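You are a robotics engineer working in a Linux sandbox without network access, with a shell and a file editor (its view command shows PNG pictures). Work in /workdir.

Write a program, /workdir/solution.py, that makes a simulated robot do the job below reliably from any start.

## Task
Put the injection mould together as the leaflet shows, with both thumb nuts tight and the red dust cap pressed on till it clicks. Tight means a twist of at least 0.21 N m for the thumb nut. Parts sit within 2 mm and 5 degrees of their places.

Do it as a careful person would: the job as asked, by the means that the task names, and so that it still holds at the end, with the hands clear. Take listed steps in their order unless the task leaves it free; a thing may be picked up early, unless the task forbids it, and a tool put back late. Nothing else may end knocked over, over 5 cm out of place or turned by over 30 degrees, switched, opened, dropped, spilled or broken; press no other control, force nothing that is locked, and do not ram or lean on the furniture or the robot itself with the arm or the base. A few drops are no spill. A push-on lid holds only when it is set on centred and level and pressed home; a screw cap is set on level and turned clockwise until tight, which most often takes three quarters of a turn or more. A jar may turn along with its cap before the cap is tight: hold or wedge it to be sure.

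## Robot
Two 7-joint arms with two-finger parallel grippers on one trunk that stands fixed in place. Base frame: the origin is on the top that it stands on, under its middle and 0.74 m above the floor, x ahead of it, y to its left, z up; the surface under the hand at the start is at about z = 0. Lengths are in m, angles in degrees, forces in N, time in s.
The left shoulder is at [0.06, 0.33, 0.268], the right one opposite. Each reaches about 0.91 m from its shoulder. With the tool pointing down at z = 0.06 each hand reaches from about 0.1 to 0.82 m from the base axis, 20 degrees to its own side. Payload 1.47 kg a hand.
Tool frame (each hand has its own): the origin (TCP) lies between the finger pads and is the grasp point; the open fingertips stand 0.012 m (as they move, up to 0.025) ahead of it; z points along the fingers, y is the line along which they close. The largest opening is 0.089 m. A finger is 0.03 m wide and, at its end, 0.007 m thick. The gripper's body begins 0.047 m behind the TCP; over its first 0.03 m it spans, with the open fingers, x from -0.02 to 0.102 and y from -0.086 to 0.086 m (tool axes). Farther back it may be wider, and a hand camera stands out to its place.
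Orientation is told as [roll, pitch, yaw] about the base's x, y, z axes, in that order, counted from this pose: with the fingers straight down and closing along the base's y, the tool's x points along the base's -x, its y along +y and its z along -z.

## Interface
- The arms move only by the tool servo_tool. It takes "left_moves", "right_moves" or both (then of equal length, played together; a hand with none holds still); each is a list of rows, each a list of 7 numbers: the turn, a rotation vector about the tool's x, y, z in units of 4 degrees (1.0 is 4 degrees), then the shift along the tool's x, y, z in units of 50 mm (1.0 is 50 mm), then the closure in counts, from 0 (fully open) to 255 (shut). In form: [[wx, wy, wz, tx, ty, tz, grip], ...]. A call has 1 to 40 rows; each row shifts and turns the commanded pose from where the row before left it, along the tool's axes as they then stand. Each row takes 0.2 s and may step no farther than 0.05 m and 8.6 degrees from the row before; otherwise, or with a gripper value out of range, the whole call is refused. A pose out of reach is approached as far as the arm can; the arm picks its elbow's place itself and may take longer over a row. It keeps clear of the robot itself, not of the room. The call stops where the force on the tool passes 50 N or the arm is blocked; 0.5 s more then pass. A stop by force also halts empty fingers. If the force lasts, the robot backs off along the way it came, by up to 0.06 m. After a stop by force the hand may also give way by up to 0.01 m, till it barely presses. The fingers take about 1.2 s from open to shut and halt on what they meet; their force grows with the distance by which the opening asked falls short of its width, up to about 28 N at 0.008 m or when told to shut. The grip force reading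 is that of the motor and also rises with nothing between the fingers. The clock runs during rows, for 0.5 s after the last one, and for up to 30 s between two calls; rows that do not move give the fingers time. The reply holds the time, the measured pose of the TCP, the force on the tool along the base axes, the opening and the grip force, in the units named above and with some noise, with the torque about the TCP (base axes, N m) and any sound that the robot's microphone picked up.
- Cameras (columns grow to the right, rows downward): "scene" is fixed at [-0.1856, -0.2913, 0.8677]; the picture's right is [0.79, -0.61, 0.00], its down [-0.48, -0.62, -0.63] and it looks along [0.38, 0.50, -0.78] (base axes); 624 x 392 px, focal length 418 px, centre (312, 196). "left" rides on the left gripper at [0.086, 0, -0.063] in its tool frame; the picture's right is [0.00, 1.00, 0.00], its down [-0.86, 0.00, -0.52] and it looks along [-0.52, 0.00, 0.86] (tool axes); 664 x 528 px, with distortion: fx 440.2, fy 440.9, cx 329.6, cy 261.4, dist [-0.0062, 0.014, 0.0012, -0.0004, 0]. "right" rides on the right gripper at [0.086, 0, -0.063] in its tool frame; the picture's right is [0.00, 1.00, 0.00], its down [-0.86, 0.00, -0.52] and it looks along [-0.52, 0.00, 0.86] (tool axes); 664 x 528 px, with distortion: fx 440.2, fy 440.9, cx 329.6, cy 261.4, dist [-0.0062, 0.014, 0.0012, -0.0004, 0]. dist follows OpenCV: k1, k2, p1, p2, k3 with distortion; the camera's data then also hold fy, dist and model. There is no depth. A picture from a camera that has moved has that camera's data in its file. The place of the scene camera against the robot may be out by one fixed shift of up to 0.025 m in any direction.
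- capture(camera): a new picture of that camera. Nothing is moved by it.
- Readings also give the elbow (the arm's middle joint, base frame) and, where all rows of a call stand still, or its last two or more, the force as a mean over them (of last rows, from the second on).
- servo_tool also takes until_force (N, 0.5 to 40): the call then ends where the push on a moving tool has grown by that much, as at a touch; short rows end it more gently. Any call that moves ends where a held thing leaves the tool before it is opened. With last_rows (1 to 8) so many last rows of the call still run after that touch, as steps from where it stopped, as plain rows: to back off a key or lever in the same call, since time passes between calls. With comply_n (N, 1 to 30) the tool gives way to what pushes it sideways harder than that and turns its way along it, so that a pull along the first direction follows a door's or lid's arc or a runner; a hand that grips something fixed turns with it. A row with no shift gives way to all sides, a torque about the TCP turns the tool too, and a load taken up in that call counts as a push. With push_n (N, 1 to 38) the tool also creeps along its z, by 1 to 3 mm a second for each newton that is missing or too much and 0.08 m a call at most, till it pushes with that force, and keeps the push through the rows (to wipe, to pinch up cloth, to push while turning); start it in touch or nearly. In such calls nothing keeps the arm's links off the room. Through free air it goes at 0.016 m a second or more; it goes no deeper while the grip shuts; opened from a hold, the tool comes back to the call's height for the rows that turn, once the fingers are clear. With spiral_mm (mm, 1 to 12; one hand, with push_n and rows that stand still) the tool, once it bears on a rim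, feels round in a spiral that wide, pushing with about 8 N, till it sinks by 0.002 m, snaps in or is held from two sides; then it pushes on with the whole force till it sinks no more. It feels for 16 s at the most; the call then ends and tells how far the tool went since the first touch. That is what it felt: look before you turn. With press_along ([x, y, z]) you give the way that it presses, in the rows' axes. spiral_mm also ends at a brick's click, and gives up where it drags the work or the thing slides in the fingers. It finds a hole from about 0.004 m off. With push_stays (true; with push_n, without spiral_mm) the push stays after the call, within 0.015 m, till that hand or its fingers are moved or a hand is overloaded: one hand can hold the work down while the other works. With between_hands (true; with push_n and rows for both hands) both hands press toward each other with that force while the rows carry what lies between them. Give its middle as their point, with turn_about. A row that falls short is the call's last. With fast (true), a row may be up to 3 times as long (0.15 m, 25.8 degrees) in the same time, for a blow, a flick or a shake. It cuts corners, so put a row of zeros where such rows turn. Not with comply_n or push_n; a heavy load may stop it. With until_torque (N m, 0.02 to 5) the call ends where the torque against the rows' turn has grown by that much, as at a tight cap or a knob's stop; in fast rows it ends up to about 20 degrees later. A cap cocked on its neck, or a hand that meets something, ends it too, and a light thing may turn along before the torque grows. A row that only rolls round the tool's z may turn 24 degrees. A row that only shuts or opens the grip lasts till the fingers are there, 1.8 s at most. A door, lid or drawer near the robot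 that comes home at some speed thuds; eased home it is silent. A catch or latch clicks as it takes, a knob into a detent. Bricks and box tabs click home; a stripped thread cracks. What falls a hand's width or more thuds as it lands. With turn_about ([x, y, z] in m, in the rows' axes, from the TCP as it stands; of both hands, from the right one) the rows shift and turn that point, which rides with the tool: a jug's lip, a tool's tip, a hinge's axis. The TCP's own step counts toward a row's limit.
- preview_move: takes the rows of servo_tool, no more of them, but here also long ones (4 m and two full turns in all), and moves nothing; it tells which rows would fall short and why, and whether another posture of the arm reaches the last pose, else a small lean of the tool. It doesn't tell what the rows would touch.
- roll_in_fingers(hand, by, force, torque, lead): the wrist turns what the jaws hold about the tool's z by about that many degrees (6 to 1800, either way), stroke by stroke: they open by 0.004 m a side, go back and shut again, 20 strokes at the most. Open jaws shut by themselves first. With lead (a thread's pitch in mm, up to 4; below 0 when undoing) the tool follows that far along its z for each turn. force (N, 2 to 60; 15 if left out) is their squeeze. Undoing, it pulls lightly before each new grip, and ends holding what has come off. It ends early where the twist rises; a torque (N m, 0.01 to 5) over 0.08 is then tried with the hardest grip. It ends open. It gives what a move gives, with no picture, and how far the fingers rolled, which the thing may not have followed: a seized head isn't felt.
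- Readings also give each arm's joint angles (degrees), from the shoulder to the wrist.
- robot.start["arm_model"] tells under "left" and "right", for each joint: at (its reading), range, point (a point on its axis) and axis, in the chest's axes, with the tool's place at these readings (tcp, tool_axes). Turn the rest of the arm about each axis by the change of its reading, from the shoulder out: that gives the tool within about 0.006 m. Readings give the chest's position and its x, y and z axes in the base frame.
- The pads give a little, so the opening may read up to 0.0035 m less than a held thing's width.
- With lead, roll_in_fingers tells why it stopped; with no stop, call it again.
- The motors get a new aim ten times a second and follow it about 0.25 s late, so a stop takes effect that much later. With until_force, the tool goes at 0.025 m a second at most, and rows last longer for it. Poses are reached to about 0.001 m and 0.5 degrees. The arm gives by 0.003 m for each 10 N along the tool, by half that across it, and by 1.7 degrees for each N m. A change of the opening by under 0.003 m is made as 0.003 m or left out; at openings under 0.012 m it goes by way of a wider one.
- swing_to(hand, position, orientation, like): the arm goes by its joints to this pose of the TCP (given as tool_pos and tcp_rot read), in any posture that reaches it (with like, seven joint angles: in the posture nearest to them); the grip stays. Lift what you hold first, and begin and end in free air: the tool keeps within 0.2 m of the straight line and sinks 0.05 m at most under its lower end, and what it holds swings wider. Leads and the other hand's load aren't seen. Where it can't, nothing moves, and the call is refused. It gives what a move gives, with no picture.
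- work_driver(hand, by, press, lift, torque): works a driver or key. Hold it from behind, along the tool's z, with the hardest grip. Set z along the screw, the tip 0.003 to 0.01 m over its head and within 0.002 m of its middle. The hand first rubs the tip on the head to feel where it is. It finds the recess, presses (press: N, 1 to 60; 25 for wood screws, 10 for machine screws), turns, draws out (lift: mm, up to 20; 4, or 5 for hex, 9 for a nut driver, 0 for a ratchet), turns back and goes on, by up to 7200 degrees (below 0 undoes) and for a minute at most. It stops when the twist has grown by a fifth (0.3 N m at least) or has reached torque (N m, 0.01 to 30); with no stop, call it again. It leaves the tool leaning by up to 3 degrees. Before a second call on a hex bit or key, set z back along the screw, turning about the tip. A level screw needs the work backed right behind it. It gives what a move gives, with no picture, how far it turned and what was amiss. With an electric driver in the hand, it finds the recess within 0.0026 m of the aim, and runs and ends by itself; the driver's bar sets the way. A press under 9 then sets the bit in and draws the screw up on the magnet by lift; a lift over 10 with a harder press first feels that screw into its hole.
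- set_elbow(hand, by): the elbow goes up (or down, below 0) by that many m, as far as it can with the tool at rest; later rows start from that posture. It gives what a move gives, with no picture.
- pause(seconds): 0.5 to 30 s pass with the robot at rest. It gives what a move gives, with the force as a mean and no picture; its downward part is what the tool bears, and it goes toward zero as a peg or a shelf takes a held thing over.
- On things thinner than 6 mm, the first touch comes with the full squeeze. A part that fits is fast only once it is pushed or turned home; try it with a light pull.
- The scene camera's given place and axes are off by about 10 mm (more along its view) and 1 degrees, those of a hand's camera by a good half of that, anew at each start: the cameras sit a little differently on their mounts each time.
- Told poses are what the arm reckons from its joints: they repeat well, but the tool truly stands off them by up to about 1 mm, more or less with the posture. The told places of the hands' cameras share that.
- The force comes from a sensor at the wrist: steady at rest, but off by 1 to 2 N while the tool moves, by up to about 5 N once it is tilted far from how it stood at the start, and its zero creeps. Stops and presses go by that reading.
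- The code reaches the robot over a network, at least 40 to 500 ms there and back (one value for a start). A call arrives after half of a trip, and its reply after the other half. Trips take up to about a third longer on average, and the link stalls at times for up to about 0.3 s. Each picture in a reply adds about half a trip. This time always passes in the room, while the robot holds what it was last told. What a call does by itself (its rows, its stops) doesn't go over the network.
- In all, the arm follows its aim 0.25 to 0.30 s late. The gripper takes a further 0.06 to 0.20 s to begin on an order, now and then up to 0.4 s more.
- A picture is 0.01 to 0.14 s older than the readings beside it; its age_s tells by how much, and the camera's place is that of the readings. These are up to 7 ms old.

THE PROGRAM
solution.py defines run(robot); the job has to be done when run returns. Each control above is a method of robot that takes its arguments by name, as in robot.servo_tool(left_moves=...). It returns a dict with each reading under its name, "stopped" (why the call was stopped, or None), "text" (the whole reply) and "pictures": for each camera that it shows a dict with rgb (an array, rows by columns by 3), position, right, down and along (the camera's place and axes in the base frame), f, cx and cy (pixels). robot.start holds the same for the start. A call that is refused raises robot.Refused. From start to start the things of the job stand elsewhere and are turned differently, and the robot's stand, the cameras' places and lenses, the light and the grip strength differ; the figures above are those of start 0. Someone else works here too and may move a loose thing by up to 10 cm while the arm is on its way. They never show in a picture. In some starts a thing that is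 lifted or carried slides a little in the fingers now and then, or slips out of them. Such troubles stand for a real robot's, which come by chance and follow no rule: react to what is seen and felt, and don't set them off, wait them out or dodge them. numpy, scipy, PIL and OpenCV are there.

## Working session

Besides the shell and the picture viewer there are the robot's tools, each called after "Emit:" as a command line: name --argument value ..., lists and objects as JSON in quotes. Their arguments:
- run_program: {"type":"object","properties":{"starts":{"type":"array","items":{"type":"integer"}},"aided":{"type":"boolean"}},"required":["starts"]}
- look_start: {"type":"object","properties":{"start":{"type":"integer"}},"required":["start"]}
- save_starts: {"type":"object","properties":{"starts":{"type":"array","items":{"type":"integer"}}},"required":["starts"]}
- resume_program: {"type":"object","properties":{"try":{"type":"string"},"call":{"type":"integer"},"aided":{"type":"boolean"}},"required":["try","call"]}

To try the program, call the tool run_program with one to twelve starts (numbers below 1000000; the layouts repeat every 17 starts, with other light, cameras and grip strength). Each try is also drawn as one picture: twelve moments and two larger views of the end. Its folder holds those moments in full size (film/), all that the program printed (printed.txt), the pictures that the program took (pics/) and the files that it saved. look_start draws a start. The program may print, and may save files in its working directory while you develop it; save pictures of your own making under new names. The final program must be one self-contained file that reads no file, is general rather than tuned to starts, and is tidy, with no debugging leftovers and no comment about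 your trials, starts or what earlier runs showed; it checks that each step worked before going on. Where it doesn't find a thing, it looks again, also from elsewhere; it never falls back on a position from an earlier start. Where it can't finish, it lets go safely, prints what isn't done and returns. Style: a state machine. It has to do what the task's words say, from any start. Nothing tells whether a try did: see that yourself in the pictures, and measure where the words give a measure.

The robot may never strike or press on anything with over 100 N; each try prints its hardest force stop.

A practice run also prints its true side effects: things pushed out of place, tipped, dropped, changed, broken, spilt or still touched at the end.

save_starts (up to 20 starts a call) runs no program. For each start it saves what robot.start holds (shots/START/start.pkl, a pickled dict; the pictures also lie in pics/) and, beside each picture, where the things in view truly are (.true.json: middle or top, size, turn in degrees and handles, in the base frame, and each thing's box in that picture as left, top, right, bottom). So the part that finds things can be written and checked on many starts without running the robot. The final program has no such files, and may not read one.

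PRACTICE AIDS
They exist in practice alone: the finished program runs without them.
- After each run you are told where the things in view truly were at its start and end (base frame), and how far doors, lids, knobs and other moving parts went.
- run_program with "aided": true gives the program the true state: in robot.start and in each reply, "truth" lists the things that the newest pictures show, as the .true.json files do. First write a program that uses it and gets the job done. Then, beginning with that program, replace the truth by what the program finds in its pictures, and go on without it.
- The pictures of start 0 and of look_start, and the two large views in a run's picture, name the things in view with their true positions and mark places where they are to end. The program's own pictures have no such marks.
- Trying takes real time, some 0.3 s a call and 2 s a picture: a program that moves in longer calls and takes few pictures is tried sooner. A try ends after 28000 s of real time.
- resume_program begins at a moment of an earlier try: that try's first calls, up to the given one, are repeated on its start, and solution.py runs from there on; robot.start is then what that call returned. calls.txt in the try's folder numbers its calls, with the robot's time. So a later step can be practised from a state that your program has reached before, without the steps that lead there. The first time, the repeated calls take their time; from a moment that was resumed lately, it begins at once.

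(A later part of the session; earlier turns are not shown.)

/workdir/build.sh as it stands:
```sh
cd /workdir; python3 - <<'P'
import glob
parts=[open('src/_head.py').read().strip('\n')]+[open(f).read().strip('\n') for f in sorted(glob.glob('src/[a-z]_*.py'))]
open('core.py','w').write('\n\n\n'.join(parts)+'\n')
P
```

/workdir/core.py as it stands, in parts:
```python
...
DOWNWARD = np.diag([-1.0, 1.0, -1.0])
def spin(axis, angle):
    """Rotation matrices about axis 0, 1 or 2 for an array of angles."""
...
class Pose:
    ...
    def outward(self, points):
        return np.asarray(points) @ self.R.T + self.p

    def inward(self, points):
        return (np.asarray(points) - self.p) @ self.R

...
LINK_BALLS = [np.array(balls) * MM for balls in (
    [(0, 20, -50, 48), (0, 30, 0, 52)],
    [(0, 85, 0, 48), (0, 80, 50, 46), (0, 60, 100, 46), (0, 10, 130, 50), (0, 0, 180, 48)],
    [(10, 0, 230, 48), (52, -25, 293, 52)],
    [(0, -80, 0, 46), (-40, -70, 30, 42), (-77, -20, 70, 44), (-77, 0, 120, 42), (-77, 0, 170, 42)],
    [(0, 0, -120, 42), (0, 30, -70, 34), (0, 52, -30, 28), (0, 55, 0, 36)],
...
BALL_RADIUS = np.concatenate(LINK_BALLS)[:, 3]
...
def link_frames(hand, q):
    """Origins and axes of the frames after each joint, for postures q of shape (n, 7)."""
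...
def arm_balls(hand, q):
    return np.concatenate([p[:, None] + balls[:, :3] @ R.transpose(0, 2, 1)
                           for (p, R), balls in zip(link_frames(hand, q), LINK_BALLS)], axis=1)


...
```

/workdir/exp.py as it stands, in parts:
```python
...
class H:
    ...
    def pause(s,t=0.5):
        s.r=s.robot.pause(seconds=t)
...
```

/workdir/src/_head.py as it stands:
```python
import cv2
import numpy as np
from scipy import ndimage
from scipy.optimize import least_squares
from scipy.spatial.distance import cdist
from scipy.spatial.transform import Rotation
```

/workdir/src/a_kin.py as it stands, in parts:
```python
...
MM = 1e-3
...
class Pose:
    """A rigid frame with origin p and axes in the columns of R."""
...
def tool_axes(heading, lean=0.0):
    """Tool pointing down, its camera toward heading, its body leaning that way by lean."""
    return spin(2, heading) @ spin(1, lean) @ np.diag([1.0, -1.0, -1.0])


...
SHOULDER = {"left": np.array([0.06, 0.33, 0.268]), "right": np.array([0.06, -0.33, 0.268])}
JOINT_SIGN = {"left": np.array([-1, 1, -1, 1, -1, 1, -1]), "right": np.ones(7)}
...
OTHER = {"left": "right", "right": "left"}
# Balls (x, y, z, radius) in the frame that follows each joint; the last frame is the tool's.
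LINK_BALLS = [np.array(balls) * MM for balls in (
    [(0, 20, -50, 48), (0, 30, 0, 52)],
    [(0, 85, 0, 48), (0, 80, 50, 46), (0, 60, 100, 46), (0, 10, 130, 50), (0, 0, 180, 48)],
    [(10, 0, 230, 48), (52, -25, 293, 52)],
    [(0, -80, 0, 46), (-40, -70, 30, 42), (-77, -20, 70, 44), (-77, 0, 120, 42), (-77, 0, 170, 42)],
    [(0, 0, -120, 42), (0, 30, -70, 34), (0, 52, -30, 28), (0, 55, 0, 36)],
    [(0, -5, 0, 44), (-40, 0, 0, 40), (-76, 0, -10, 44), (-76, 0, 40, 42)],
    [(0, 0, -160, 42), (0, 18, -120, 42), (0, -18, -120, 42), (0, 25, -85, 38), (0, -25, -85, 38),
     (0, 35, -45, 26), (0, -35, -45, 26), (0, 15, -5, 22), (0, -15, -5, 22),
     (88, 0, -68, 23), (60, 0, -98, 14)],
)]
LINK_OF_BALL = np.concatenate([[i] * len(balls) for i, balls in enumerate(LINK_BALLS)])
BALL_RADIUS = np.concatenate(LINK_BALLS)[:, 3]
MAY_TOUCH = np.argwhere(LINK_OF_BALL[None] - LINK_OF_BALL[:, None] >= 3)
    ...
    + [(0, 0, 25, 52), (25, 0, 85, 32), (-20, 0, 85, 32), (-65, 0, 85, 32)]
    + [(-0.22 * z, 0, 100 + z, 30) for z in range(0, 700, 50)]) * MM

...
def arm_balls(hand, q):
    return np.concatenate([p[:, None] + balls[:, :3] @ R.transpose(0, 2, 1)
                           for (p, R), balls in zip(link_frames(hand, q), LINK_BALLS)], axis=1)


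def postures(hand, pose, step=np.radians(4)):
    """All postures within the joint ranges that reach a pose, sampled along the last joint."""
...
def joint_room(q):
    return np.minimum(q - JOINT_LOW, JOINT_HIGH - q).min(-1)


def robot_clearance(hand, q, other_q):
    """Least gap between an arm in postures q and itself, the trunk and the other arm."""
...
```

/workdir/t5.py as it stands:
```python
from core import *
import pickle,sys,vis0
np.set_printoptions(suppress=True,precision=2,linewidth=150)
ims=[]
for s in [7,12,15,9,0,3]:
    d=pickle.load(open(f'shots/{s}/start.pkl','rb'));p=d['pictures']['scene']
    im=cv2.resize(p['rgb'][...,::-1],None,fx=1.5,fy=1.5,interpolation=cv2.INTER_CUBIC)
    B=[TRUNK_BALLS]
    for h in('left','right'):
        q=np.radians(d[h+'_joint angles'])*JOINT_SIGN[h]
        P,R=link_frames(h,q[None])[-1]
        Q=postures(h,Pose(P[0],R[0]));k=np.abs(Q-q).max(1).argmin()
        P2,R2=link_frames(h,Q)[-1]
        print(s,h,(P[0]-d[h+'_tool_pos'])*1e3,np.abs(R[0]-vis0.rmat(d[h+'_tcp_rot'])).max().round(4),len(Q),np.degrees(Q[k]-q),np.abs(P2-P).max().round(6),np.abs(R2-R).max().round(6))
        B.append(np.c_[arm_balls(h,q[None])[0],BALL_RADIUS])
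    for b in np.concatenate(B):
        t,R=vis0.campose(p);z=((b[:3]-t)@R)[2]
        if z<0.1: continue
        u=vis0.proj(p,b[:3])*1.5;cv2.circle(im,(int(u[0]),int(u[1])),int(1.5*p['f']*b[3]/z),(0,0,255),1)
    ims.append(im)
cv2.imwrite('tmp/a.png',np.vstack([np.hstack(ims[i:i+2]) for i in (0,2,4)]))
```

View /workdir/tmp/a.png

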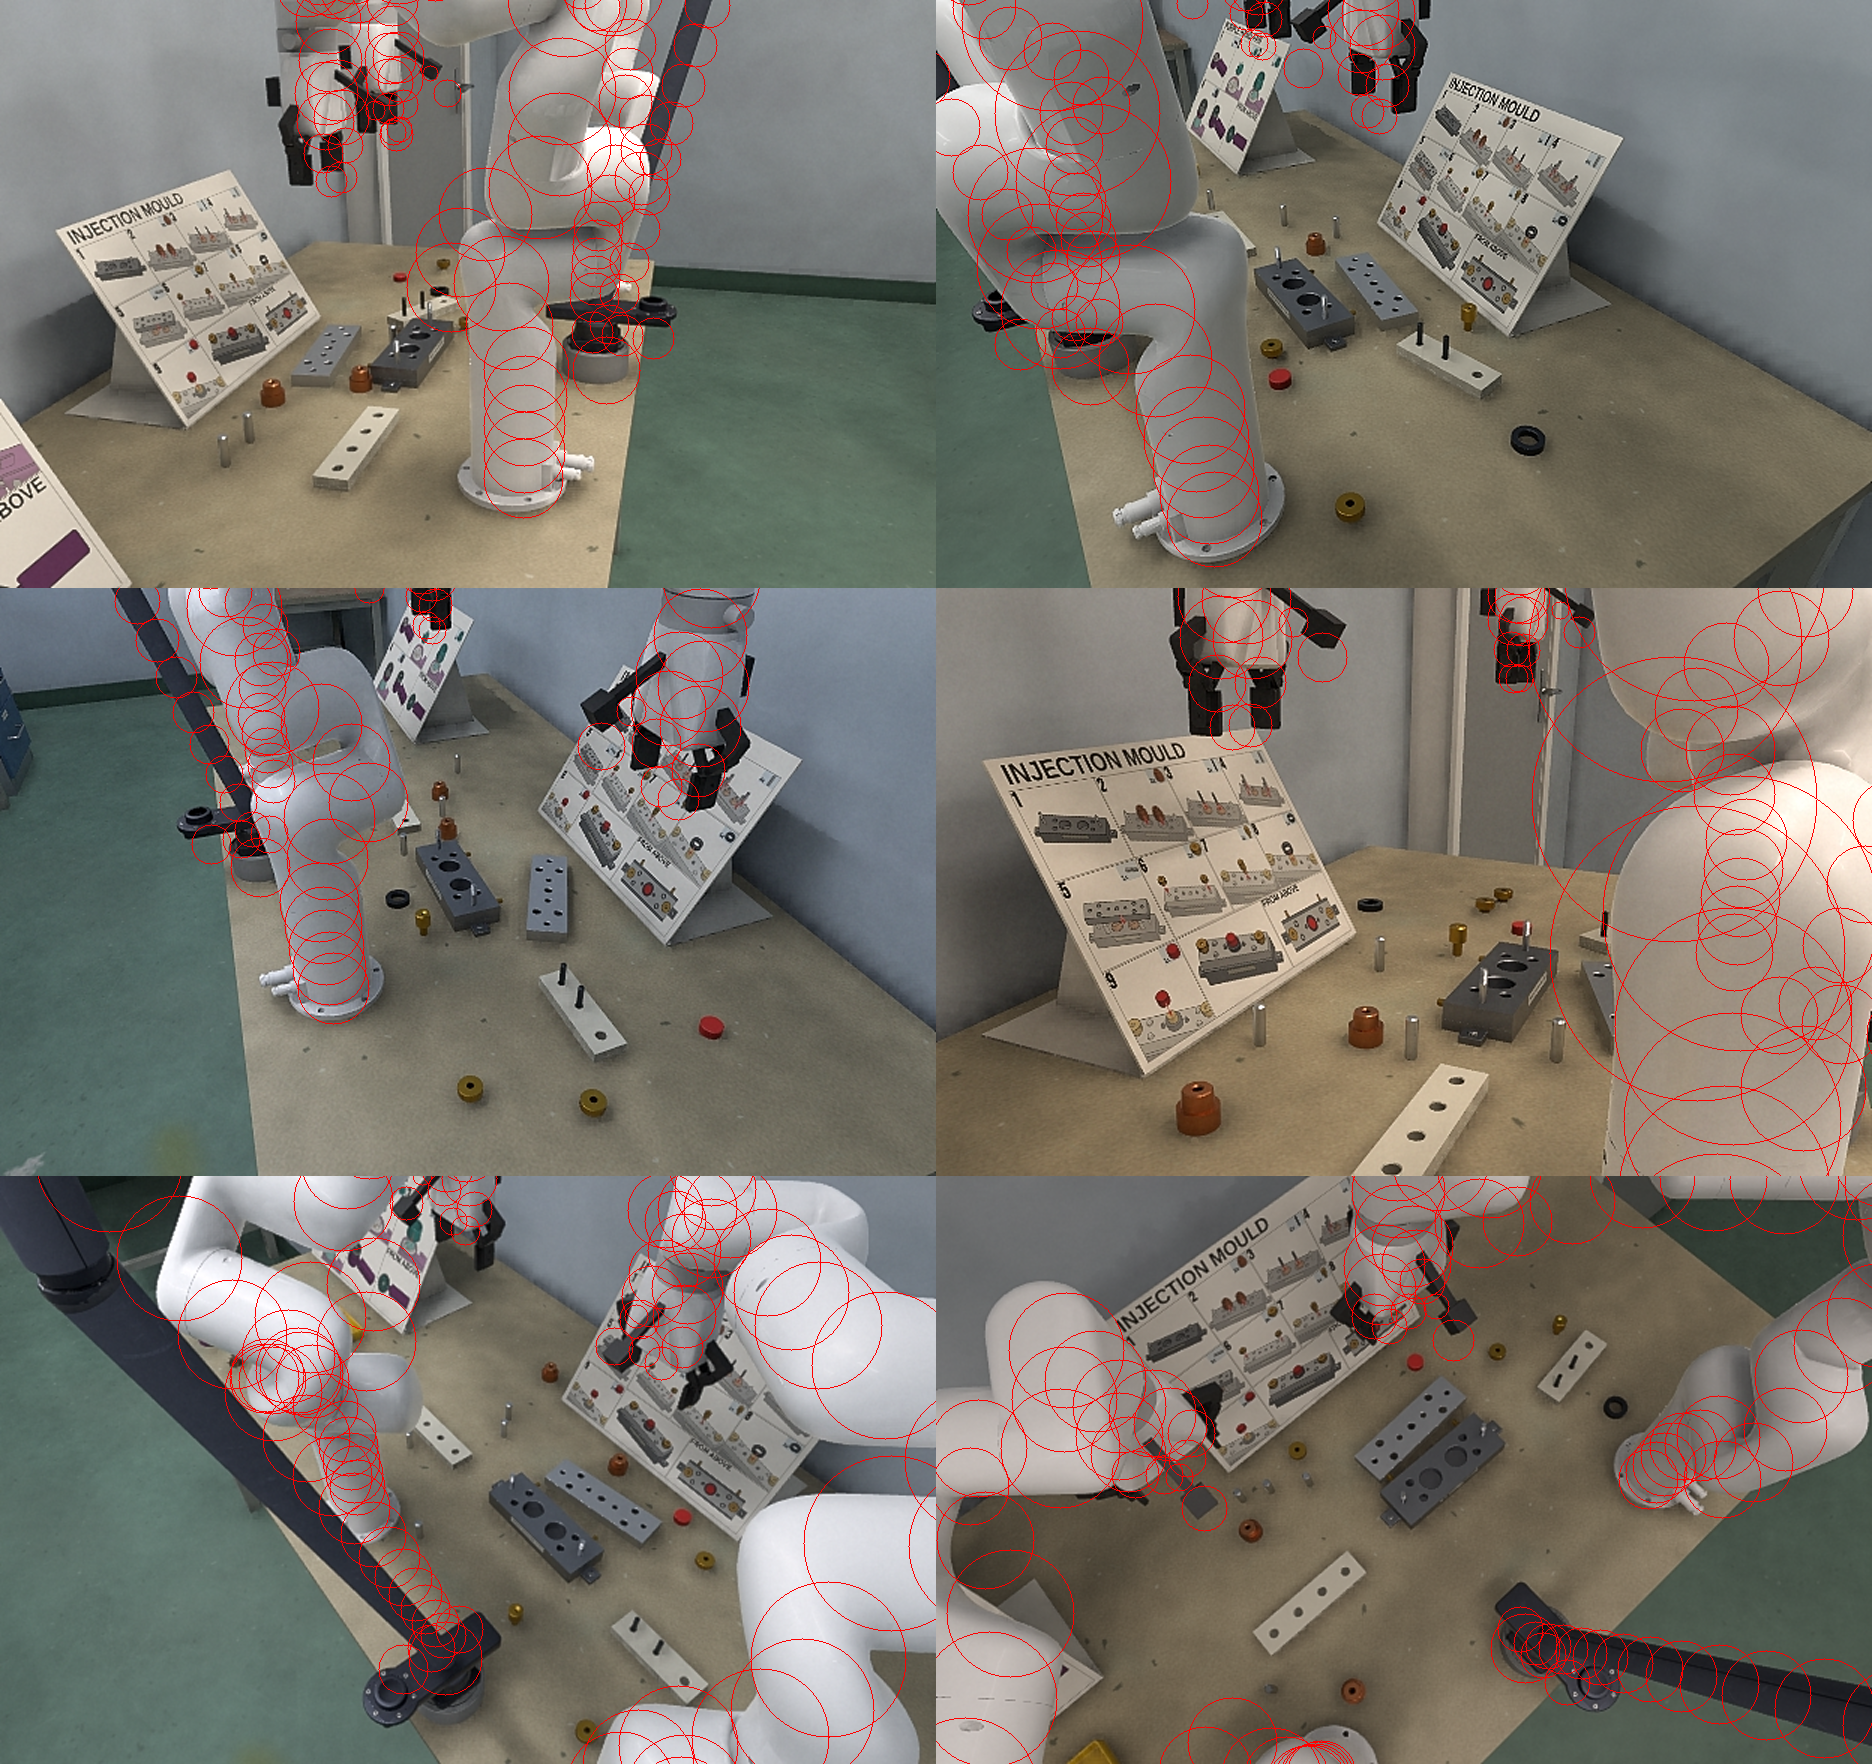

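```bash
cd /workdir; python3 - <<'E'
s=open('src/a_kin.py').read()
a=s.index('LINK_BALLS = [');b=s.index('LINK_OF_BALL =')
s=s[:a]+'''LINK_BALLS = [np.array(balls) * MM for balls in (
    [(0, 10, -50, 48), (0, 10, 0, 50), (0, 50, 0, 48)],
    [(0, 95, 0, 46), (0, 90, 50, 44), (0, 65, 100, 46), (0, 0, 110, 50), (0, 0, 160, 48)],
    [(10, 0, 215, 48), (52, 5, 285, 46), (52, -30, 293, 46)],
    [(0, -80, 0, 42), (-40, -70, 30, 40), (-77, -35, 55, 42), (-77, 0, 70, 42), (-77, 0, 120, 40),
     (-77, 0, 165, 40)],
    [(0, 0, -130, 40), (0, 35, -80, 30), (0, 58, -40, 26), (0, 60, 0, 36)],
    [(0, -5, 0, 42), (-38, 10, 0, 42), (-76, 0, -10, 44), (-76, 0, 40, 42)],
    [(0, 0, -160, 42), (0, 16, -120, 40), (0, -16, -120, 40), (0, 22, -80, 36), (0, -22, -80, 36),
     (0, 35, -45, 26), (0, -35, -45, 26), (0, 15, -5, 22), (0, -15, -5, 22),
     (94, 0, -78, 24), (60, 0, -105, 12)],
)]
'''+s[b:]
s=s.replace('''    return np.concatenate([p[:, None] + balls[:, :3] @ R.transpose(0, 2, 1)
''','''    mirror = (1, JOINT_SIGN[hand][0], 1)
    return np.concatenate([p[:, None] + (balls[:, :3] * mirror) @ R.transpose(0, 2, 1)
''').replace("(-0.22 * z, 0, 100 + z, 30)","(-0.2 * z, 0, 100 + z, 30)")
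open('src/a_kin.py','w').write(s)
E
sh build.sh; sed -i 's/for s in \[7,12,15,9,0,3\]/for s in [7,12,1,2,8,14]/' t5.py; python3 t5.py >/dev/null
```

```text
(no output)
```

View /workdir/tmp/a.png

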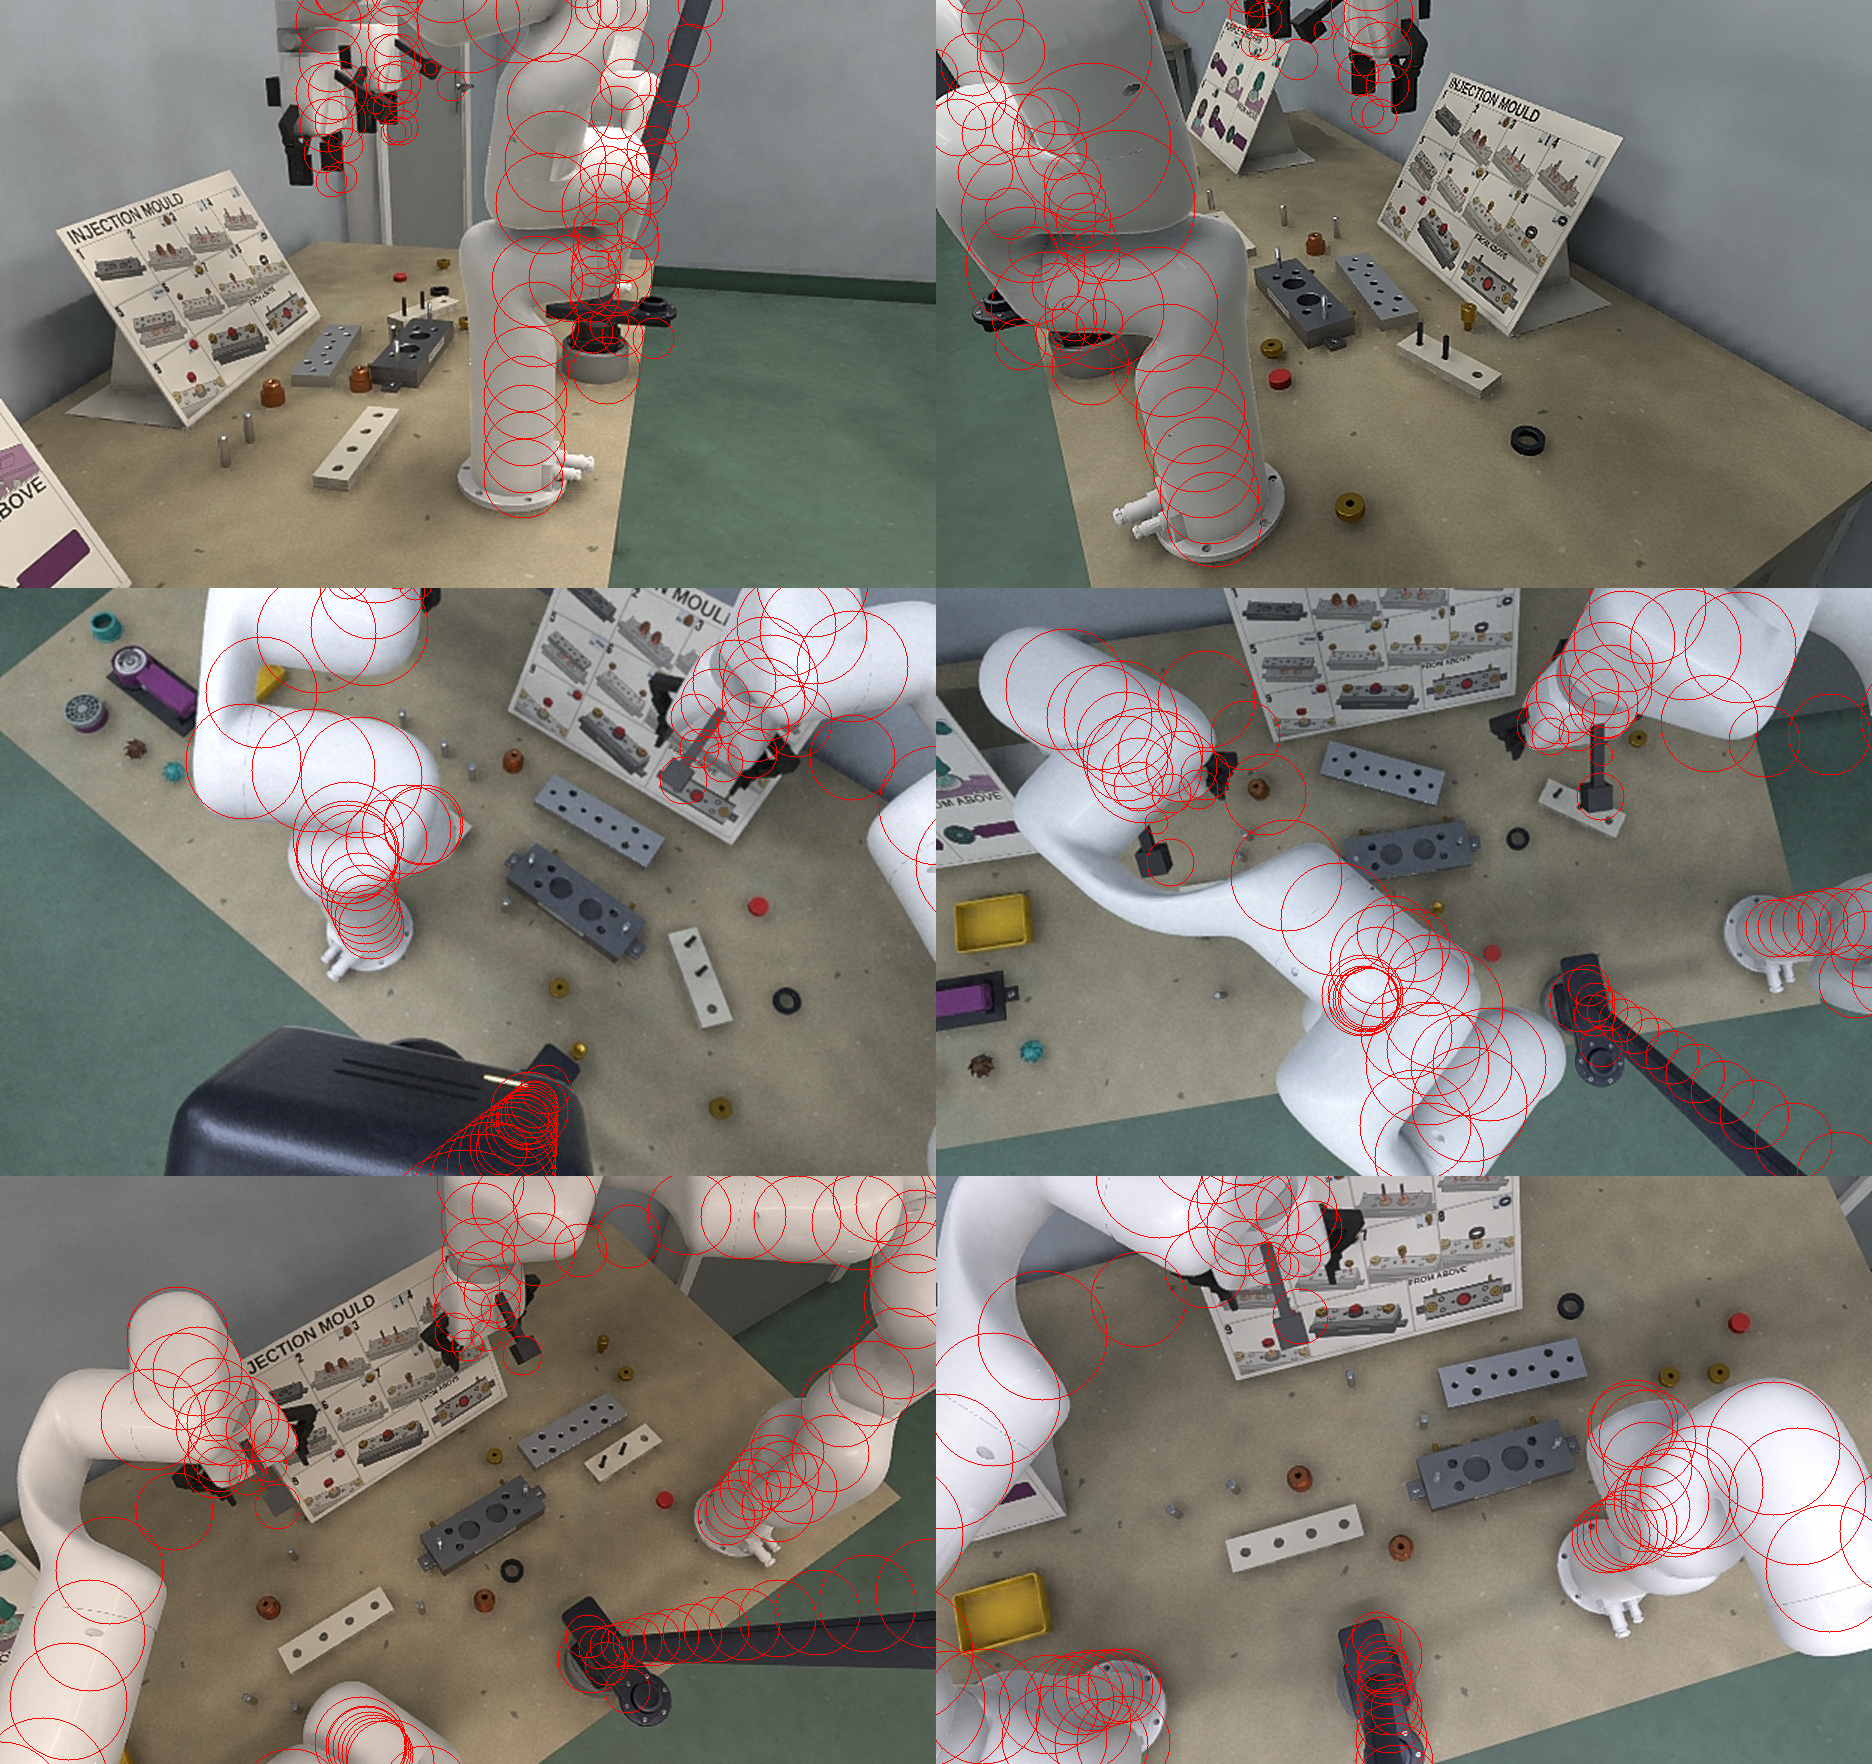

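```bash
cd /workdir; python3 - <<'E'
s=open('src/a_kin.py').read()
s=s.replace("[(0, 0, -130, 40), (0, 35, -80, 30), (0, 58, -40, 26), (0, 60, 0, 36)]","[(0, 0, -140, 40), (0, -45, -100, 30), (0, -72, -50, 26), (0, -65, 0, 38)]")
s=s.replace("[(0, -5, 0, 42), (-38, 10, 0, 42), (-76, 0, -10, 44), (-76, 0, 40, 42)]","[(0, -10, 0, 40), (-38, 0, 0, 40), (-76, 0, -25, 42), (-76, 0, 10, 42), (-76, 0, 45, 42)]")
s=s.replace("(94, 0, -78, 24), (60, 0, -105, 12)","(94, 0, -78, 24), (60, 0, -105, 12), (-45, 0, -110, 14)")
open('src/a_kin.py','w').write(s)
E
sh build.sh; cat > t6.py <<'E'
from core import *
import json,glob
np.set_printoptions(suppress=True,precision=0,linewidth=150)
park={'left':np.radians([90,15,0,100,0,65,0]),'right':np.radians([-90,15,0,100,0,65,0])}
pts=[(.208,.408),(.111,.232),(.108,-.16),(.164,-.202),(.201,.322),(.123,.239),(.173,-.367),(.17,.264),(.187,.409),(.151,-.263),(.211,-.351),(.156,.256),(.038,-.208),(.166,-.405),(.102,-.439),(.079,-.477),(.093,.233),(.176,-.322),(.23,-.315),(.103,-.011)]
for p in pts:
    for h in('left','right'):
        best=[]
        for hd in range(0,360,20):
            Q=postures(h,Pose([*p,0.03],tool_axes(np.radians(hd))))
            if len(Q)==0: continue
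            c=robot_clearance(h,Q,park[OTHER[h]]);sc=np.minimum(c,0.03)*1e3+np.minimum(np.degrees(joint_room(Q)),15)
            k=sc.argmax();best.append((sc[k],c[k]*1e3,hd,np.degrees(Q[k])))
        if best:
            b=max(best,key=lambda b:b[0]);print(p,h,'r=%.3f'%np.hypot(*(np.array(p)-SHOULDER[h][:2])),'clr %.0f'%b[1],b[2],b[3],'n ok',sum(x[1]>5 for x in best))
E
python3 t6.py
```

```text
(0.208, 0.408) left r=0.167 clr 68 0 [ -77.    9.  113.  161.  159.  -24. -124.] n ok 17
(0.111, 0.232) left r=0.110 clr 15 260 [ 150.   15.  157.  172.  165.  -23. -119.] n ok 8
(0.111, 0.232) right r=0.564 clr 8 60 [ 78.  34.   7. 106.  -6.  41.  29.] n ok 8
(0.108, -0.16) left r=0.492 clr 70 0 [-84.  23.  -0. 124.   0.  34. -84.] n ok 18
(0.108, -0.16) right r=0.177 clr 50 0 [159.  -9. -77. 159. 159. -24. -78.] n ok 18
(0.164, -0.202) left r=0.542 clr 40 0 [-79.  30.  -0. 111.   0.  39. -79.] n ok 16
(0.164, -0.202) right r=0.165 clr 65 0 [ 158.    9. -116.  161. -159.  -24. -157.] n ok 16
(0.201, 0.322) left r=0.141 clr 40 20 [ -61.  -12.   46.  166. -158.  -24.  125.] n ok 15
(0.201, 0.322) right r=0.667 clr -41 20 [-118.  -56. -155.   71.  -24.   59.   70.] n ok 0
(0.123, 0.239) left r=0.111 clr 15 340 [ -88.  -15.   23.  172. -165.  -23.  121.] n ok 9
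(0.123, 0.239) right r=0.572 clr 2 60 [-143.  -54. -122.  100.  -54.   59.   56.] n ok 0
(0.173, -0.367) left r=0.706 clr -59 180 [123. -82. 107.  46.  72.  83.  79.] n ok 0
(0.173, -0.367) right r=0.119 clr 23 20 [ 121.   14. -150.  170. -162.  -23.  114.] n ok 14
(0.17, 0.264) left r=0.128 clr 31 0 [ -76.  -13.   35.  168. -161.  -23.  121.] n ok 14
(0.17, 0.264) right r=0.604 clr -20 60 [-150.  -75. -104.   89.  -74.   77.   56.] n ok 0
(0.187, 0.409) left r=0.150 clr 52 0 [ -85.   11.  127.  165.  157.  -24. -116.] n ok 16
(0.151, -0.263) left r=0.600 clr -21 40 [ 139.  -55.  128.   92.   49.   59. -149.] n ok 0
(0.151, -0.263) right r=0.113 clr 17 0 [  70.  -14.  -24.  171.  165.  -23. -120.] n ok 14
(0.211, -0.351) left r=0.698 clr -28 40 [ 123.  -69.  137.   54.   43.   70. -133.] n ok 0
(0.211, -0.351) right r=0.152 clr 47 0 [  98.   15. -120.  166. -148.  -26.  128.] n ok 16
(0.156, 0.256) left r=0.121 clr 25 0 [ -79.  -14.   31.  170. -162.  -23.  114.] n ok 14
(0.156, 0.256) right r=0.594 clr -14 0 [-81. -40. 158.  97.  19.  47.  69.] n ok 0
(0.038, -0.208) left r=0.538 clr 27 140 [-85.  30.  -7. 112.   6.  38. 124.] n ok 15
(0.038, -0.208) right r=0.124 clr 27 140 [-123.   13. -147.  169. -162.  -23.  112.] n ok 15
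(0.166, -0.405) right r=0.130 clr 34 0 [  99.   12. -144.  168. -161.  -23.  117.] n ok 15
(0.102, -0.439) right r=0.117 clr 20 260 [ -34.  -14.  -26.  170.  165.  -23. -125.] n ok 14
(0.079, -0.477) right r=0.148 clr 41 0 [  28.   14. -124.  166. -152.  -25.   57.] n ok 15
(0.093, 0.233) left r=0.102 clr 7 320 [-101.  -16.   20.  173. -165.  -23.  125.] n ok 2
(0.093, 0.233) right r=0.564 clr 7 320 [-113.  -35. -158.  105.  -18.   43.  139.] n ok 2
(0.176, -0.322) left r=0.662 clr -66 200 [116. -54. 155.  73.  24.  58.  68.] n ok 0
(0.176, -0.322) right r=0.116 clr 21 40 [ 149.   14. -154.  170. -165.  -23.  120.] n ok 14
(0.23, -0.315) left r=0.667 clr -12 40 [ 121.  -55.  155.   71.   24.   59. -127.] n ok 0
(0.23, -0.315) right r=0.171 clr 64 0 [  94.   25. -107.  165. -131.  -32.  121.] n ok 18
(0.103, -0.011) left r=0.344 clr 15 0 [ -9.   5. -72. 155.  11.  24. -91.] n ok 4
(0.103, -0.011) right r=0.322 clr 15 0 [ 82.  -2.   0. 159.   0.  23.  82.] n ok 4
```

```bash
cd /workdir; cat > src/b_room.py <<'E'
# --------------------------------------------------------------------------
# The gripper's shape, obstacles, and paths between postures
# --------------------------------------------------------------------------
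FULL_OPENING = 0.0887
TRAVEL_Z = 0.15
CLUTTER_Z = 0.095


def tip_reach(opening):
    """How far the fingertips stand ahead of the TCP; the fingers swing on 55 mm links."""
    return 0.055 * np.sqrt(1 - ((opening / 2 - 0.0089) / 0.055) ** 2) - 0.030


def gripper_balls(opening):
    """Balls (x, y, z, radius) that outline the fingers, the body and the camera, in tool axes."""
    pad, tip = opening / 2 / MM, tip_reach(opening) / MM
    balls = [(x, side * (pad + out), tip - back, radius)
             for side in (-1, 1)
             for out, back, radius in ((3.5, 2.5, 3.5), (3.5, 8, 3.5), (3.5, 14, 3.5), (7, 24, 7),
                                       (7, 34, 7), (7, 44, 7), (16, 52, 12), (24, 66, 16))
             for x in np.linspace(radius - 15.5, 15.5 - radius, 5)]
    return np.concatenate([np.array(balls) * MM, LINK_BALLS[-1][[0, 1, 2, 3, 4, -3, -2, -1]]])


class Solid:
    """An obstacle: a box with half sizes along its frame's axes, its outline grown by a radius."""

    def __init__(self, pose, half, radius=0.0):
        self.pose, self.half, self.radius = pose, np.array(half, float), radius

    def distance(self, points):
        d = np.abs(self.pose.inward(points)) - self.half
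        side = (np.linalg.norm(np.maximum(d[..., :2], 0), axis=-1)
                + np.minimum(d[..., :2].max(-1), 0) - self.radius)
        return (np.hypot(np.maximum(side, 0), np.maximum(d[..., 2], 0))
                + np.minimum(np.maximum(side, d[..., 2]), 0))


def gap_to(solids, centres, radii):
    """Least gap between balls (on the last axis but one) and some solids."""
    gap = np.full(centres.shape[:-2], np.inf)
    for solid in solids:
        gap = np.minimum(gap, (solid.distance(centres) - radii).min(-1))
    return gap


def posture_cost(q, clearance):
    """Low for a plain elbow-up posture that is well clear of the robot and of the joints' ends."""
    return (0.25 * np.abs(q[:, 2]) + 0.5 * np.abs(q[:, 4]) + 0.5 * np.maximum(np.abs(q[:, 0]) - 2, 0)
            + 8 * np.maximum(0.25 - joint_room(q), 0) + 150 * np.maximum(0.03 - clearance, 0))


def best_postures(hand, poses, other_q):
    """The cheapest run of like postures through poses that follow each other, with its cost."""
    runs, cost = None, None
    for pose in poses:
        q = postures(hand, pose)
        clearance = robot_clearance(hand, q, other_q) if len(q) else np.zeros(0)
        q, clearance = q[clearance > 0.003], clearance[clearance > 0.003]
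        if not len(q):
            return None, np.inf
        if runs is None:
            runs, cost = q[:, None], posture_cost(q, clearance)
            continue
        change = cdist(runs[:, -1], q)
        nearest = change.argmin(1)
        step = change.min(1)
        cost = np.maximum(cost, posture_cost(q, clearance)[nearest]) + 0.2 * step
        cost[step > 1.2] = np.inf
        runs = np.concatenate([runs, q[nearest, None]], axis=1)
    return runs[cost.argmin()], cost.min()


def plan_swing(hand, start, goal, other_q, walls, load):
    """Postures to swing through from start to goal, keeping the hand and its load high and clear."""
    carried = np.concatenate([LINK_BALLS[-1], gripper_balls(FULL_OPENING)[2::5], load])

    def margins(q):
        p, R = link_frames(hand, q)[-1]
        balls = p[:, None] + carried[:, :3] @ R.transpose(0, 2, 1)
        return np.stack([robot_clearance(hand, q, other_q) - 0.02,
                         gap_to(walls, balls, carried[:, 3]) - 0.03,
                         gap_to(walls, arm_balls(hand, q), BALL_RADIUS) - 0.03,
                         (balls[..., 2] - carried[:, 3]).min(1) - CLUTTER_Z,
                         0.1 * (-R[:, 2, 2] - 0.7)], 1)

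    ends = np.array([start, goal])
    lacking = np.minimum(margins(ends), 0) - 0.003

    def line(a, b):
        return np.linspace(a, b, int(np.abs(b - a).max() / 0.08) + 3)

    def is_clear(a, b):
        q = line(a, b)
        nearness = np.clip(2 - cdist(q, ends, "chebyshev") / 0.5, 0, 1)
        return (margins(q) >= (nearness[..., None] * lacking).min(1)).all()

    def legs(a, b):
        p = link_frames(hand, line(a, b))[-1][0]
        straight = np.linspace(p[0], p[-1], len(p))
        if np.linalg.norm(p - straight, axis=1).max() < 0.1 and p[:, 2].min() > p[[0, -1], 2].min() - 0.02:
            return [b]
        return legs(a, (a + b) / 2) + legs((a + b) / 2, b)

    chance = np.random.default_rng(0)
    trees = [[(start, None)], [(goal, None)]]
    path = [start, goal] if is_clear(start, goal) else None
    for attempt in range(600):
        if path:
            return [q for a, b in zip(path, path[1:]) for q in legs(a, b)]
        mix, spread = chance.uniform(0, 1), 0.15 + min(attempt / 200, 0.6)
        q = start + mix * (goal - start) + spread * chance.normal(size=7)
        tilt = np.pi - q[1] - q[3]
        if chance.uniform() < 0.6:
            q[2:6] = 0.3 * q[2], q[3], 0.3 * q[4], tilt
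        if joint_room(q) < 0.05 or margins(q[None]).min() < 0:
            continue
        joined = []
        for tree in trees:
            near = sorted(tree, key=lambda node: np.linalg.norm(node[0] - q))[:3]
            parent = next((node for node in near if is_clear(node[0], q)), None)
            if parent is not None:
                tree.append((q, parent))
                joined.append(tree[-1])
        if len(joined) == 2:
            halves = [[], []]
            for half, node in zip(halves, joined):
                while node is not None:
                    half.append(node[0])
                    node = node[1]
            path = halves[0][::-1] + halves[1][1:]
    return None
E
cat > src/c_arm.py <<'E'
# --------------------------------------------------------------------------
# One arm: readings, moves and its camera
# --------------------------------------------------------------------------
CAMERA_MOUNT = Pose([0.0861, 0.0, -0.063], Rotation.from_euler("xyz", [-31.15, 0, 90], degrees=True).as_matrix())
PARKED = {"left": np.radians([100, 5, 0, 100, 0, 75, 0]), "right": np.radians([-100, 5, 0, 100, 0, 75, 0])}


class Setback(Exception):
    """A step did not work out; the state machine decides what to try next."""


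class Arm:
    def __init__(self, robot, hand):
        self.robot, self.hand = robot, hand
        self.mount = CAMERA_MOUNT
        self.counts = 0.0
        self.note(robot.start)
        self.aim = self.pose

    def note(self, reply):
        """Take the arm's state from a reply."""
        def read(name):
            return np.array(reply[f"{self.hand}_{name}"], float)

        turn = Rotation.from_euler("xyz", read("tcp_rot"), degrees=True).as_matrix()
        self.pose = Pose(read("tool_pos"), turn @ DOWNWARD)
        self.q = np.radians(read("joint angles")) * JOINT_SIGN[self.hand]
        self.force, self.moment = read("contact_force"), read("moment")
        self.opening = float(read("opening"))
        self.stopped, self.text = reply["stopped"], reply["text"]

    def rows(self, goals, step):
        """Servo rows that lead along straight lines from the commanded pose through the goals."""
        rows, at = [], self.aim
        for goal in goals:
            turn = Rotation.from_matrix(at.R.T @ goal.R).as_rotvec()
            count = int(max(np.linalg.norm(goal.p - at.p) / step, np.linalg.norm(turn) / 0.1)) + 1
            for k in range(count):
                axes = at.R @ Rotation.from_rotvec(turn * k / count).as_matrix()
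                shift = axes.T @ (goal.p - at.p) / count
                rows.append([*np.degrees(turn / count) / 4, *shift / 0.05, self.counts])
            at = goal
        return [[float(value) for value in row] for row in rows]

    def can_follow(self, *goals):
        reply = self.robot.preview_move(**{f"{self.hand}_moves": self.rows(goals, 0.03)})
        return "fall short" not in reply["text"]

    def move(self, *goals, step=0.025, rest=0, **options):
        """Move straight through the goals; True if nothing stopped the move."""
        rows = self.rows(goals, step) + [[0.0] * 6 + [self.counts]] * rest
        self.note(self.robot.servo_tool(**{f"{self.hand}_moves": rows}, **options))
        self.aim = goals[-1]
        if self.stopped:
            self.aim = Pose(self.pose.p, self.aim.R)
        return not self.stopped

    def grip(self, opening):
        self.counts = float(np.clip(255 * (1 - opening / FULL_OPENING), 0, 255))
        self.move(self.aim)

    def swing(self, q):
        p, R = (part[0] for part in link_frames(self.hand, q[None])[-1])
        self.note(self.robot.swing_to(
            hand=self.hand, position=p.tolist(),
            orientation=Rotation.from_matrix(R @ DOWNWARD).as_euler("xyz", degrees=True).tolist(),
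            like=np.degrees(q * JOINT_SIGN[self.hand]).tolist()))
        self.aim = self.pose if self.stopped else Pose(p, R)

    def look(self):
        """A picture with the arm at rest."""
        self.note(self.robot.pause(seconds=0.5))
        return View(self, self.robot.capture(camera=self.hand)["pictures"][self.hand])
E
cat > src/d_view.py <<'E'
class View:
    def __init__(self, arm, picture):
        self.rec=dict(picture,hand=arm.hand,p=arm.pose.p,R=arm.pose.R,q=arm.q,opening=arm.opening)
E
sh build.sh
cat > gather.py <<'E'
import sys,time,pickle; sys.path.insert(0,'/workdir')
from core import *
np.set_printoptions(suppress=True,precision=1,linewidth=170)
class Spy:
    def __init__(s,robot): s.r=robot;s.start=robot.start;s.Refused=robot.Refused;s.truth=robot.start.get('truth')
    def __getattr__(s,n):
        def f(**kw):
            r=getattr(s.r,n)(**kw)
            if n=='capture': s.truth=r.get('truth')
            s.last=r
            return r
        return f
def run(robot):
    robot=Spy(robot)
    arms={h:Arm(robot,h) for h in('left','right')}
    walls=[Solid(Pose([0.75,0,0]),[0.3,2,0.25])]
    recs=[];known=[]
    def go(h,q):
        a=arms[h];t0=time.time()
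        path=plan_swing(h,a.q,q,arms[OTHER[h]].q,walls,np.zeros((0,4)))
        t1=time.time()
        if path is None: print('NOPATH',h,np.degrees(a.q),np.degrees(q));return False
        for w in path:
            q0=a.q;ts=robot.last.get('time_s',0) if hasattr(robot,'last') and isinstance(robot.last,dict) else 0
            try: a.swing(w)
            except robot.Refused as e: print('REFUSED',h,np.degrees(q0),np.degrees(w),e);return False
            if np.abs(a.q-w).max()>0.1 or a.stopped: print('  dev',h,np.degrees(w),np.degrees(a.q-w),a.stopped)
        if len(path)>2 or t1-t0>1: print('  legs',len(path),'plan %.1f s real %.1f'%(t1-t0,time.time()-t1))
        return True
    def snap(h,tag):
        v=arms[h].look();v.rec['tag']=tag;v.rec['truth']=robot.truth;recs.append(v.rec)
        for t in robot.truth:
            if not any(k['name']==t['name'] and np.hypot(*(np.array(k['centre'][:2])-t['centre'][:2]))<0.003 for k in known): known.append(t)
    def reach(h,poses): return best_postures(h,poses,arms[OTHER[h]].q)
    for h in('left','right'):
        if not go(h,PARKED[h]): print('no park',h)
    for h,sg in(('left',1),('right',-1)):
        for hd,ys in((90,(0.6,0.36,0.12)),(-90,(-0.05,0.2,0.45))):
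            for y in ys:
                qs,c=reach(h,[Pose([0.33,sg*y,0.28],tool_axes(np.radians(sg*hd)))])
                if go(h,qs[0]): snap(h,'survey')
        go(h,PARKED[h])
    pb=[k for k in known if k['name']=='pillar block'][0]['centre'];base=np.array([pb[0]+0.02,pb[1]-0.285])
    lf=[k for k in known if k['name']=='mould leaflet'][0];yaw=np.radians(lf['yaw']+90)
    R=spin(2,yaw);foot=np.array([*lf['centre'][:2],0])-R[:,0]*0.0965
    R=R@spin(1,np.radians(30));walls[:]=[Solid(Pose(foot+R@[0.1,0,0.15],R),[0.1,0.21,0.16]),Solid(Pose([0.75,base[1]+0.95,0]),[0.3,0.4,0.27])]
    for h in('left','right'):
        for hd,z in((0,0.15),(90,0.15),(180,0.15),(270,0.15),(45,0.22),(225,0.22)):
            qs,c=reach(h,[Pose([*base,z],tool_axes(np.radians(hd)))])
            if c<5 and go(h,qs[0]): snap(h,'calib')
        arms[h].grip(0.045)
        for k in list(known):
            if k['name'] in('mould leaflet','pillar block','pin block'): continue
            xy=np.array(k['centre'][:2])
            if (xy[1]>base[1])!=(h=='left'): continue
            best=[]
            for hd in range(0,360,20):
                ps=[Pose([*xy,z],tool_axes(np.radians(hd))) for z in(0.15,0.09,0.03)]
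                g=min(gap_to(walls,p.outward(LINK_BALLS[-1][:,:3]),LINK_BALLS[-1][:,3]) for p in ps)
                if g<0.012: continue
                qs,c=reach(h,ps)
                if qs is not None and np.isfinite(c): best.append((c+0.05*np.abs(qs[0]-arms[h].q).max(),hd,qs,ps))
            if not best: print('UNREACH',h,k['name'],xy*1e3);continue
            c,hd,qs,ps=min(best,key=lambda b:b[0])
            if not go(h,qs[0]): continue
            snap(h,'hover '+k['name'])
            ok=arms[h].can_follow(*ps[1:],ps[0])
            if not ok or c>1: print(h,k['name'],xy*1e3,'cost %.1f'%c,hd,np.degrees(qs[0]),robot.last['text'][:200])
            if np.abs(xy-base)[0]>0.07 or np.abs(xy-base)[1]>0.14: low=0.075
            else: low=0.105
            arms[h].move(Pose([*xy,low],ps[0].R));snap(h,'close '+k['name']);arms[h].move(ps[0])
        go(h,PARKED[h])
    pickle.dump(dict(recs=recs,known=known,base=base),open('data.pkl','wb'))
    print('\n'*60)
E
echo "import sys; sys.path.insert(0,'/workdir')
from gather import run" > solution.py
```

```text
(no output)
```

Emit:
run_program --starts '[16]' --aided true

```text
start 16: the program ran to its end; ended at 338 s after 210 calls; force stops 0; side effects: none; picture: runs/005_start16/film.png
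truly, at the start (base frame, m): guide pillar middle [0.093, 0.233, 0.021], turned 16.0 degrees; guide pillar middle [0.304, 0.191, 0.021], turned -179.0 degrees; guide pillar middle [0.265, 0.123, 0.021], turned -146.0 degrees; guide pillar middle [0.456, 0.154, 0.021], turned 155.0 degrees; core insert middle [0.337, 0.311, 0.016], turned 97.0 degrees; core pin middle [0.284, -0.243, 0.027], turned -87.0 degrees; core insert middle [0.454, 0.224, 0.016], turned 145.0 degrees; core pin middle [0.286, -0.287, 0.027], turned -87.0 degrees; cavity plate middle [0.373, -0.008, 0.01], turned -80.0 degrees; sprue bush middle [0.434, -0.283, 0.02], turned -116.0 degrees; locating ring middle [0.176, -0.322, 0.005], turned -34.0 degrees; dust cap middle [0.471, -0.195, 0.006], turned 103.0 degrees; thumb nut middle [0.378, -0.156, 0.009], turned 41.0 degrees; thumb nut middle [0.204, -0.142, 0.009], turned -137.0 degrees; mould leaflet middle [0.609, -0.03, 0.133], turned -90.0 degrees; pin block middle [0.286, -0.291, 0.008], turned -87.0 degrees
truly, at the end (base frame, m): guide pillar middle [0.093, 0.233, 0.021], turned 16.0 degrees; guide pillar middle [0.304, 0.191, 0.021], turned -179.0 degrees; guide pillar middle [0.265, 0.123, 0.021], turned -146.0 degrees; guide pillar middle [0.456, 0.154, 0.021], turned 155.0 degrees; core insert middle [0.337, 0.311, 0.016], turned 97.0 degrees; core pin middle [0.284, -0.243, 0.027], turned -87.0 degrees; core insert middle [0.454, 0.224, 0.016], turned 145.0 degrees; core pin middle [0.286, -0.287, 0.027], turned -87.0 degrees; cavity plate middle [0.373, -0.008, 0.01], turned -80.0 degrees; sprue bush middle [0.434, -0.283, 0.02], turned -116.0 degrees; locating ring middle [0.176, -0.322, 0.005], turned -34.0 degrees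; dust cap middle [0.471, -0.195, 0.006], turned 103.0 degrees; thumb nut middle [0.378, -0.156, 0.009], turned 41.0 degrees; thumb nut middle [0.204, -0.142, 0.009], turned -137.0 degrees; scorched impeller middle [0.05, 0.685, 0.007], turned -70.0 degrees; rejected hand fan middle [0.155, 0.738, 0.028], turned -90.0 degrees
  dev right [-100.    5.    0.  100.    0.   75.    0.] [ 8.7  0.2 -9.2 -0.2  1.   0.2 -0.6] None
  dev left [100.   5.   0. 100.   0.  75.   0.] [-11.3   0.1  11.8   0.   -0.9  -0.1   0.7] None
  dev right [-100.    5.    0.  100.    0.   75.    0.] [ 10.6   0.  -11.1   0.2   1.   -0.3  -0.6] None
  dev left [ 54.1   1.5  20.8 104.1   2.6  75.4 -16.2] [ 18.6  -0.3 -18.9   0.3   0.5  -0.3  -0.5] None
  legs 6 plan 0.1 s real 3.2
  dev left [ -58.6   -3.1   -0.   134.1   -0.    49.  -148.6] [ 8.6 -0.  -8.6 -0.  -0.4  0.   0.3] None
  dev left [-58.6  -3.1  -0.  134.1   0.   49.  121.4] [ 5.8 -0.1 -5.8 -0.  -0.4  0.   0.2] None
  dev left [-58.6  -3.1  -0.  134.1   0.   49.   31.4] [ 9.8  0.1 -9.7 -0.1 -0.5  0.2  0.2] None
NOPATH left [-62.6  -8.4   3.8 127.4   0.7  61.1  75.8] [-104.3  -43.6   16.9  165.1 -166.3  -58.   120.8]
  dev left [ -4.8  -1.9  10.6 125.    3.5  57.7  16.4] [-11.1   0.3  10.8  -0.3   0.4   0.3  -0.5] None
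  legs 6 plan 0.1 s real 3.3
UNREACH left hand fan leaflet [473. 755.]
  dev right [-53.6   0.6  -8.3 111.1   0.8  68.2  13. ] [-12.3   0.2  12.   -0.1   0.    0.1  -0.2] None
  legs 3 plan 0.0 s real 2.2
  dev right [ 53.7 -12.5  -0.  143.9  -0.   48.6 143.7] [-5.9 -0.   5.8 -0.   1.7  0.  -1.5] None
right core pin [ 284. -243.] cost 1.3 140 [  21.2  -44.2   -0.   166.5   -0.    57.7 -118.8] every row is in reach
NOPATH right [  22.   -44.5   -0.7  166.7   -0.6   57.7 -118.1] [ 110.3  -61.6  -64.1  149.9  125.8  -77.4 -157.2]
NOPATH right [   8.6  -11.6   -1.4  143.1   -0.5   48.4 -132.4] [  38.6  -40.2  -19.3  163.   165.2  -56.5 -108.1]
right thumb nut [ 204. -142.] cost 1.4 180 [  52.5  -45.3   -0.   167.    -0.    58.2 -127.5] every row is in reach
  legs 3 plan 0.0 s real 1.8
```

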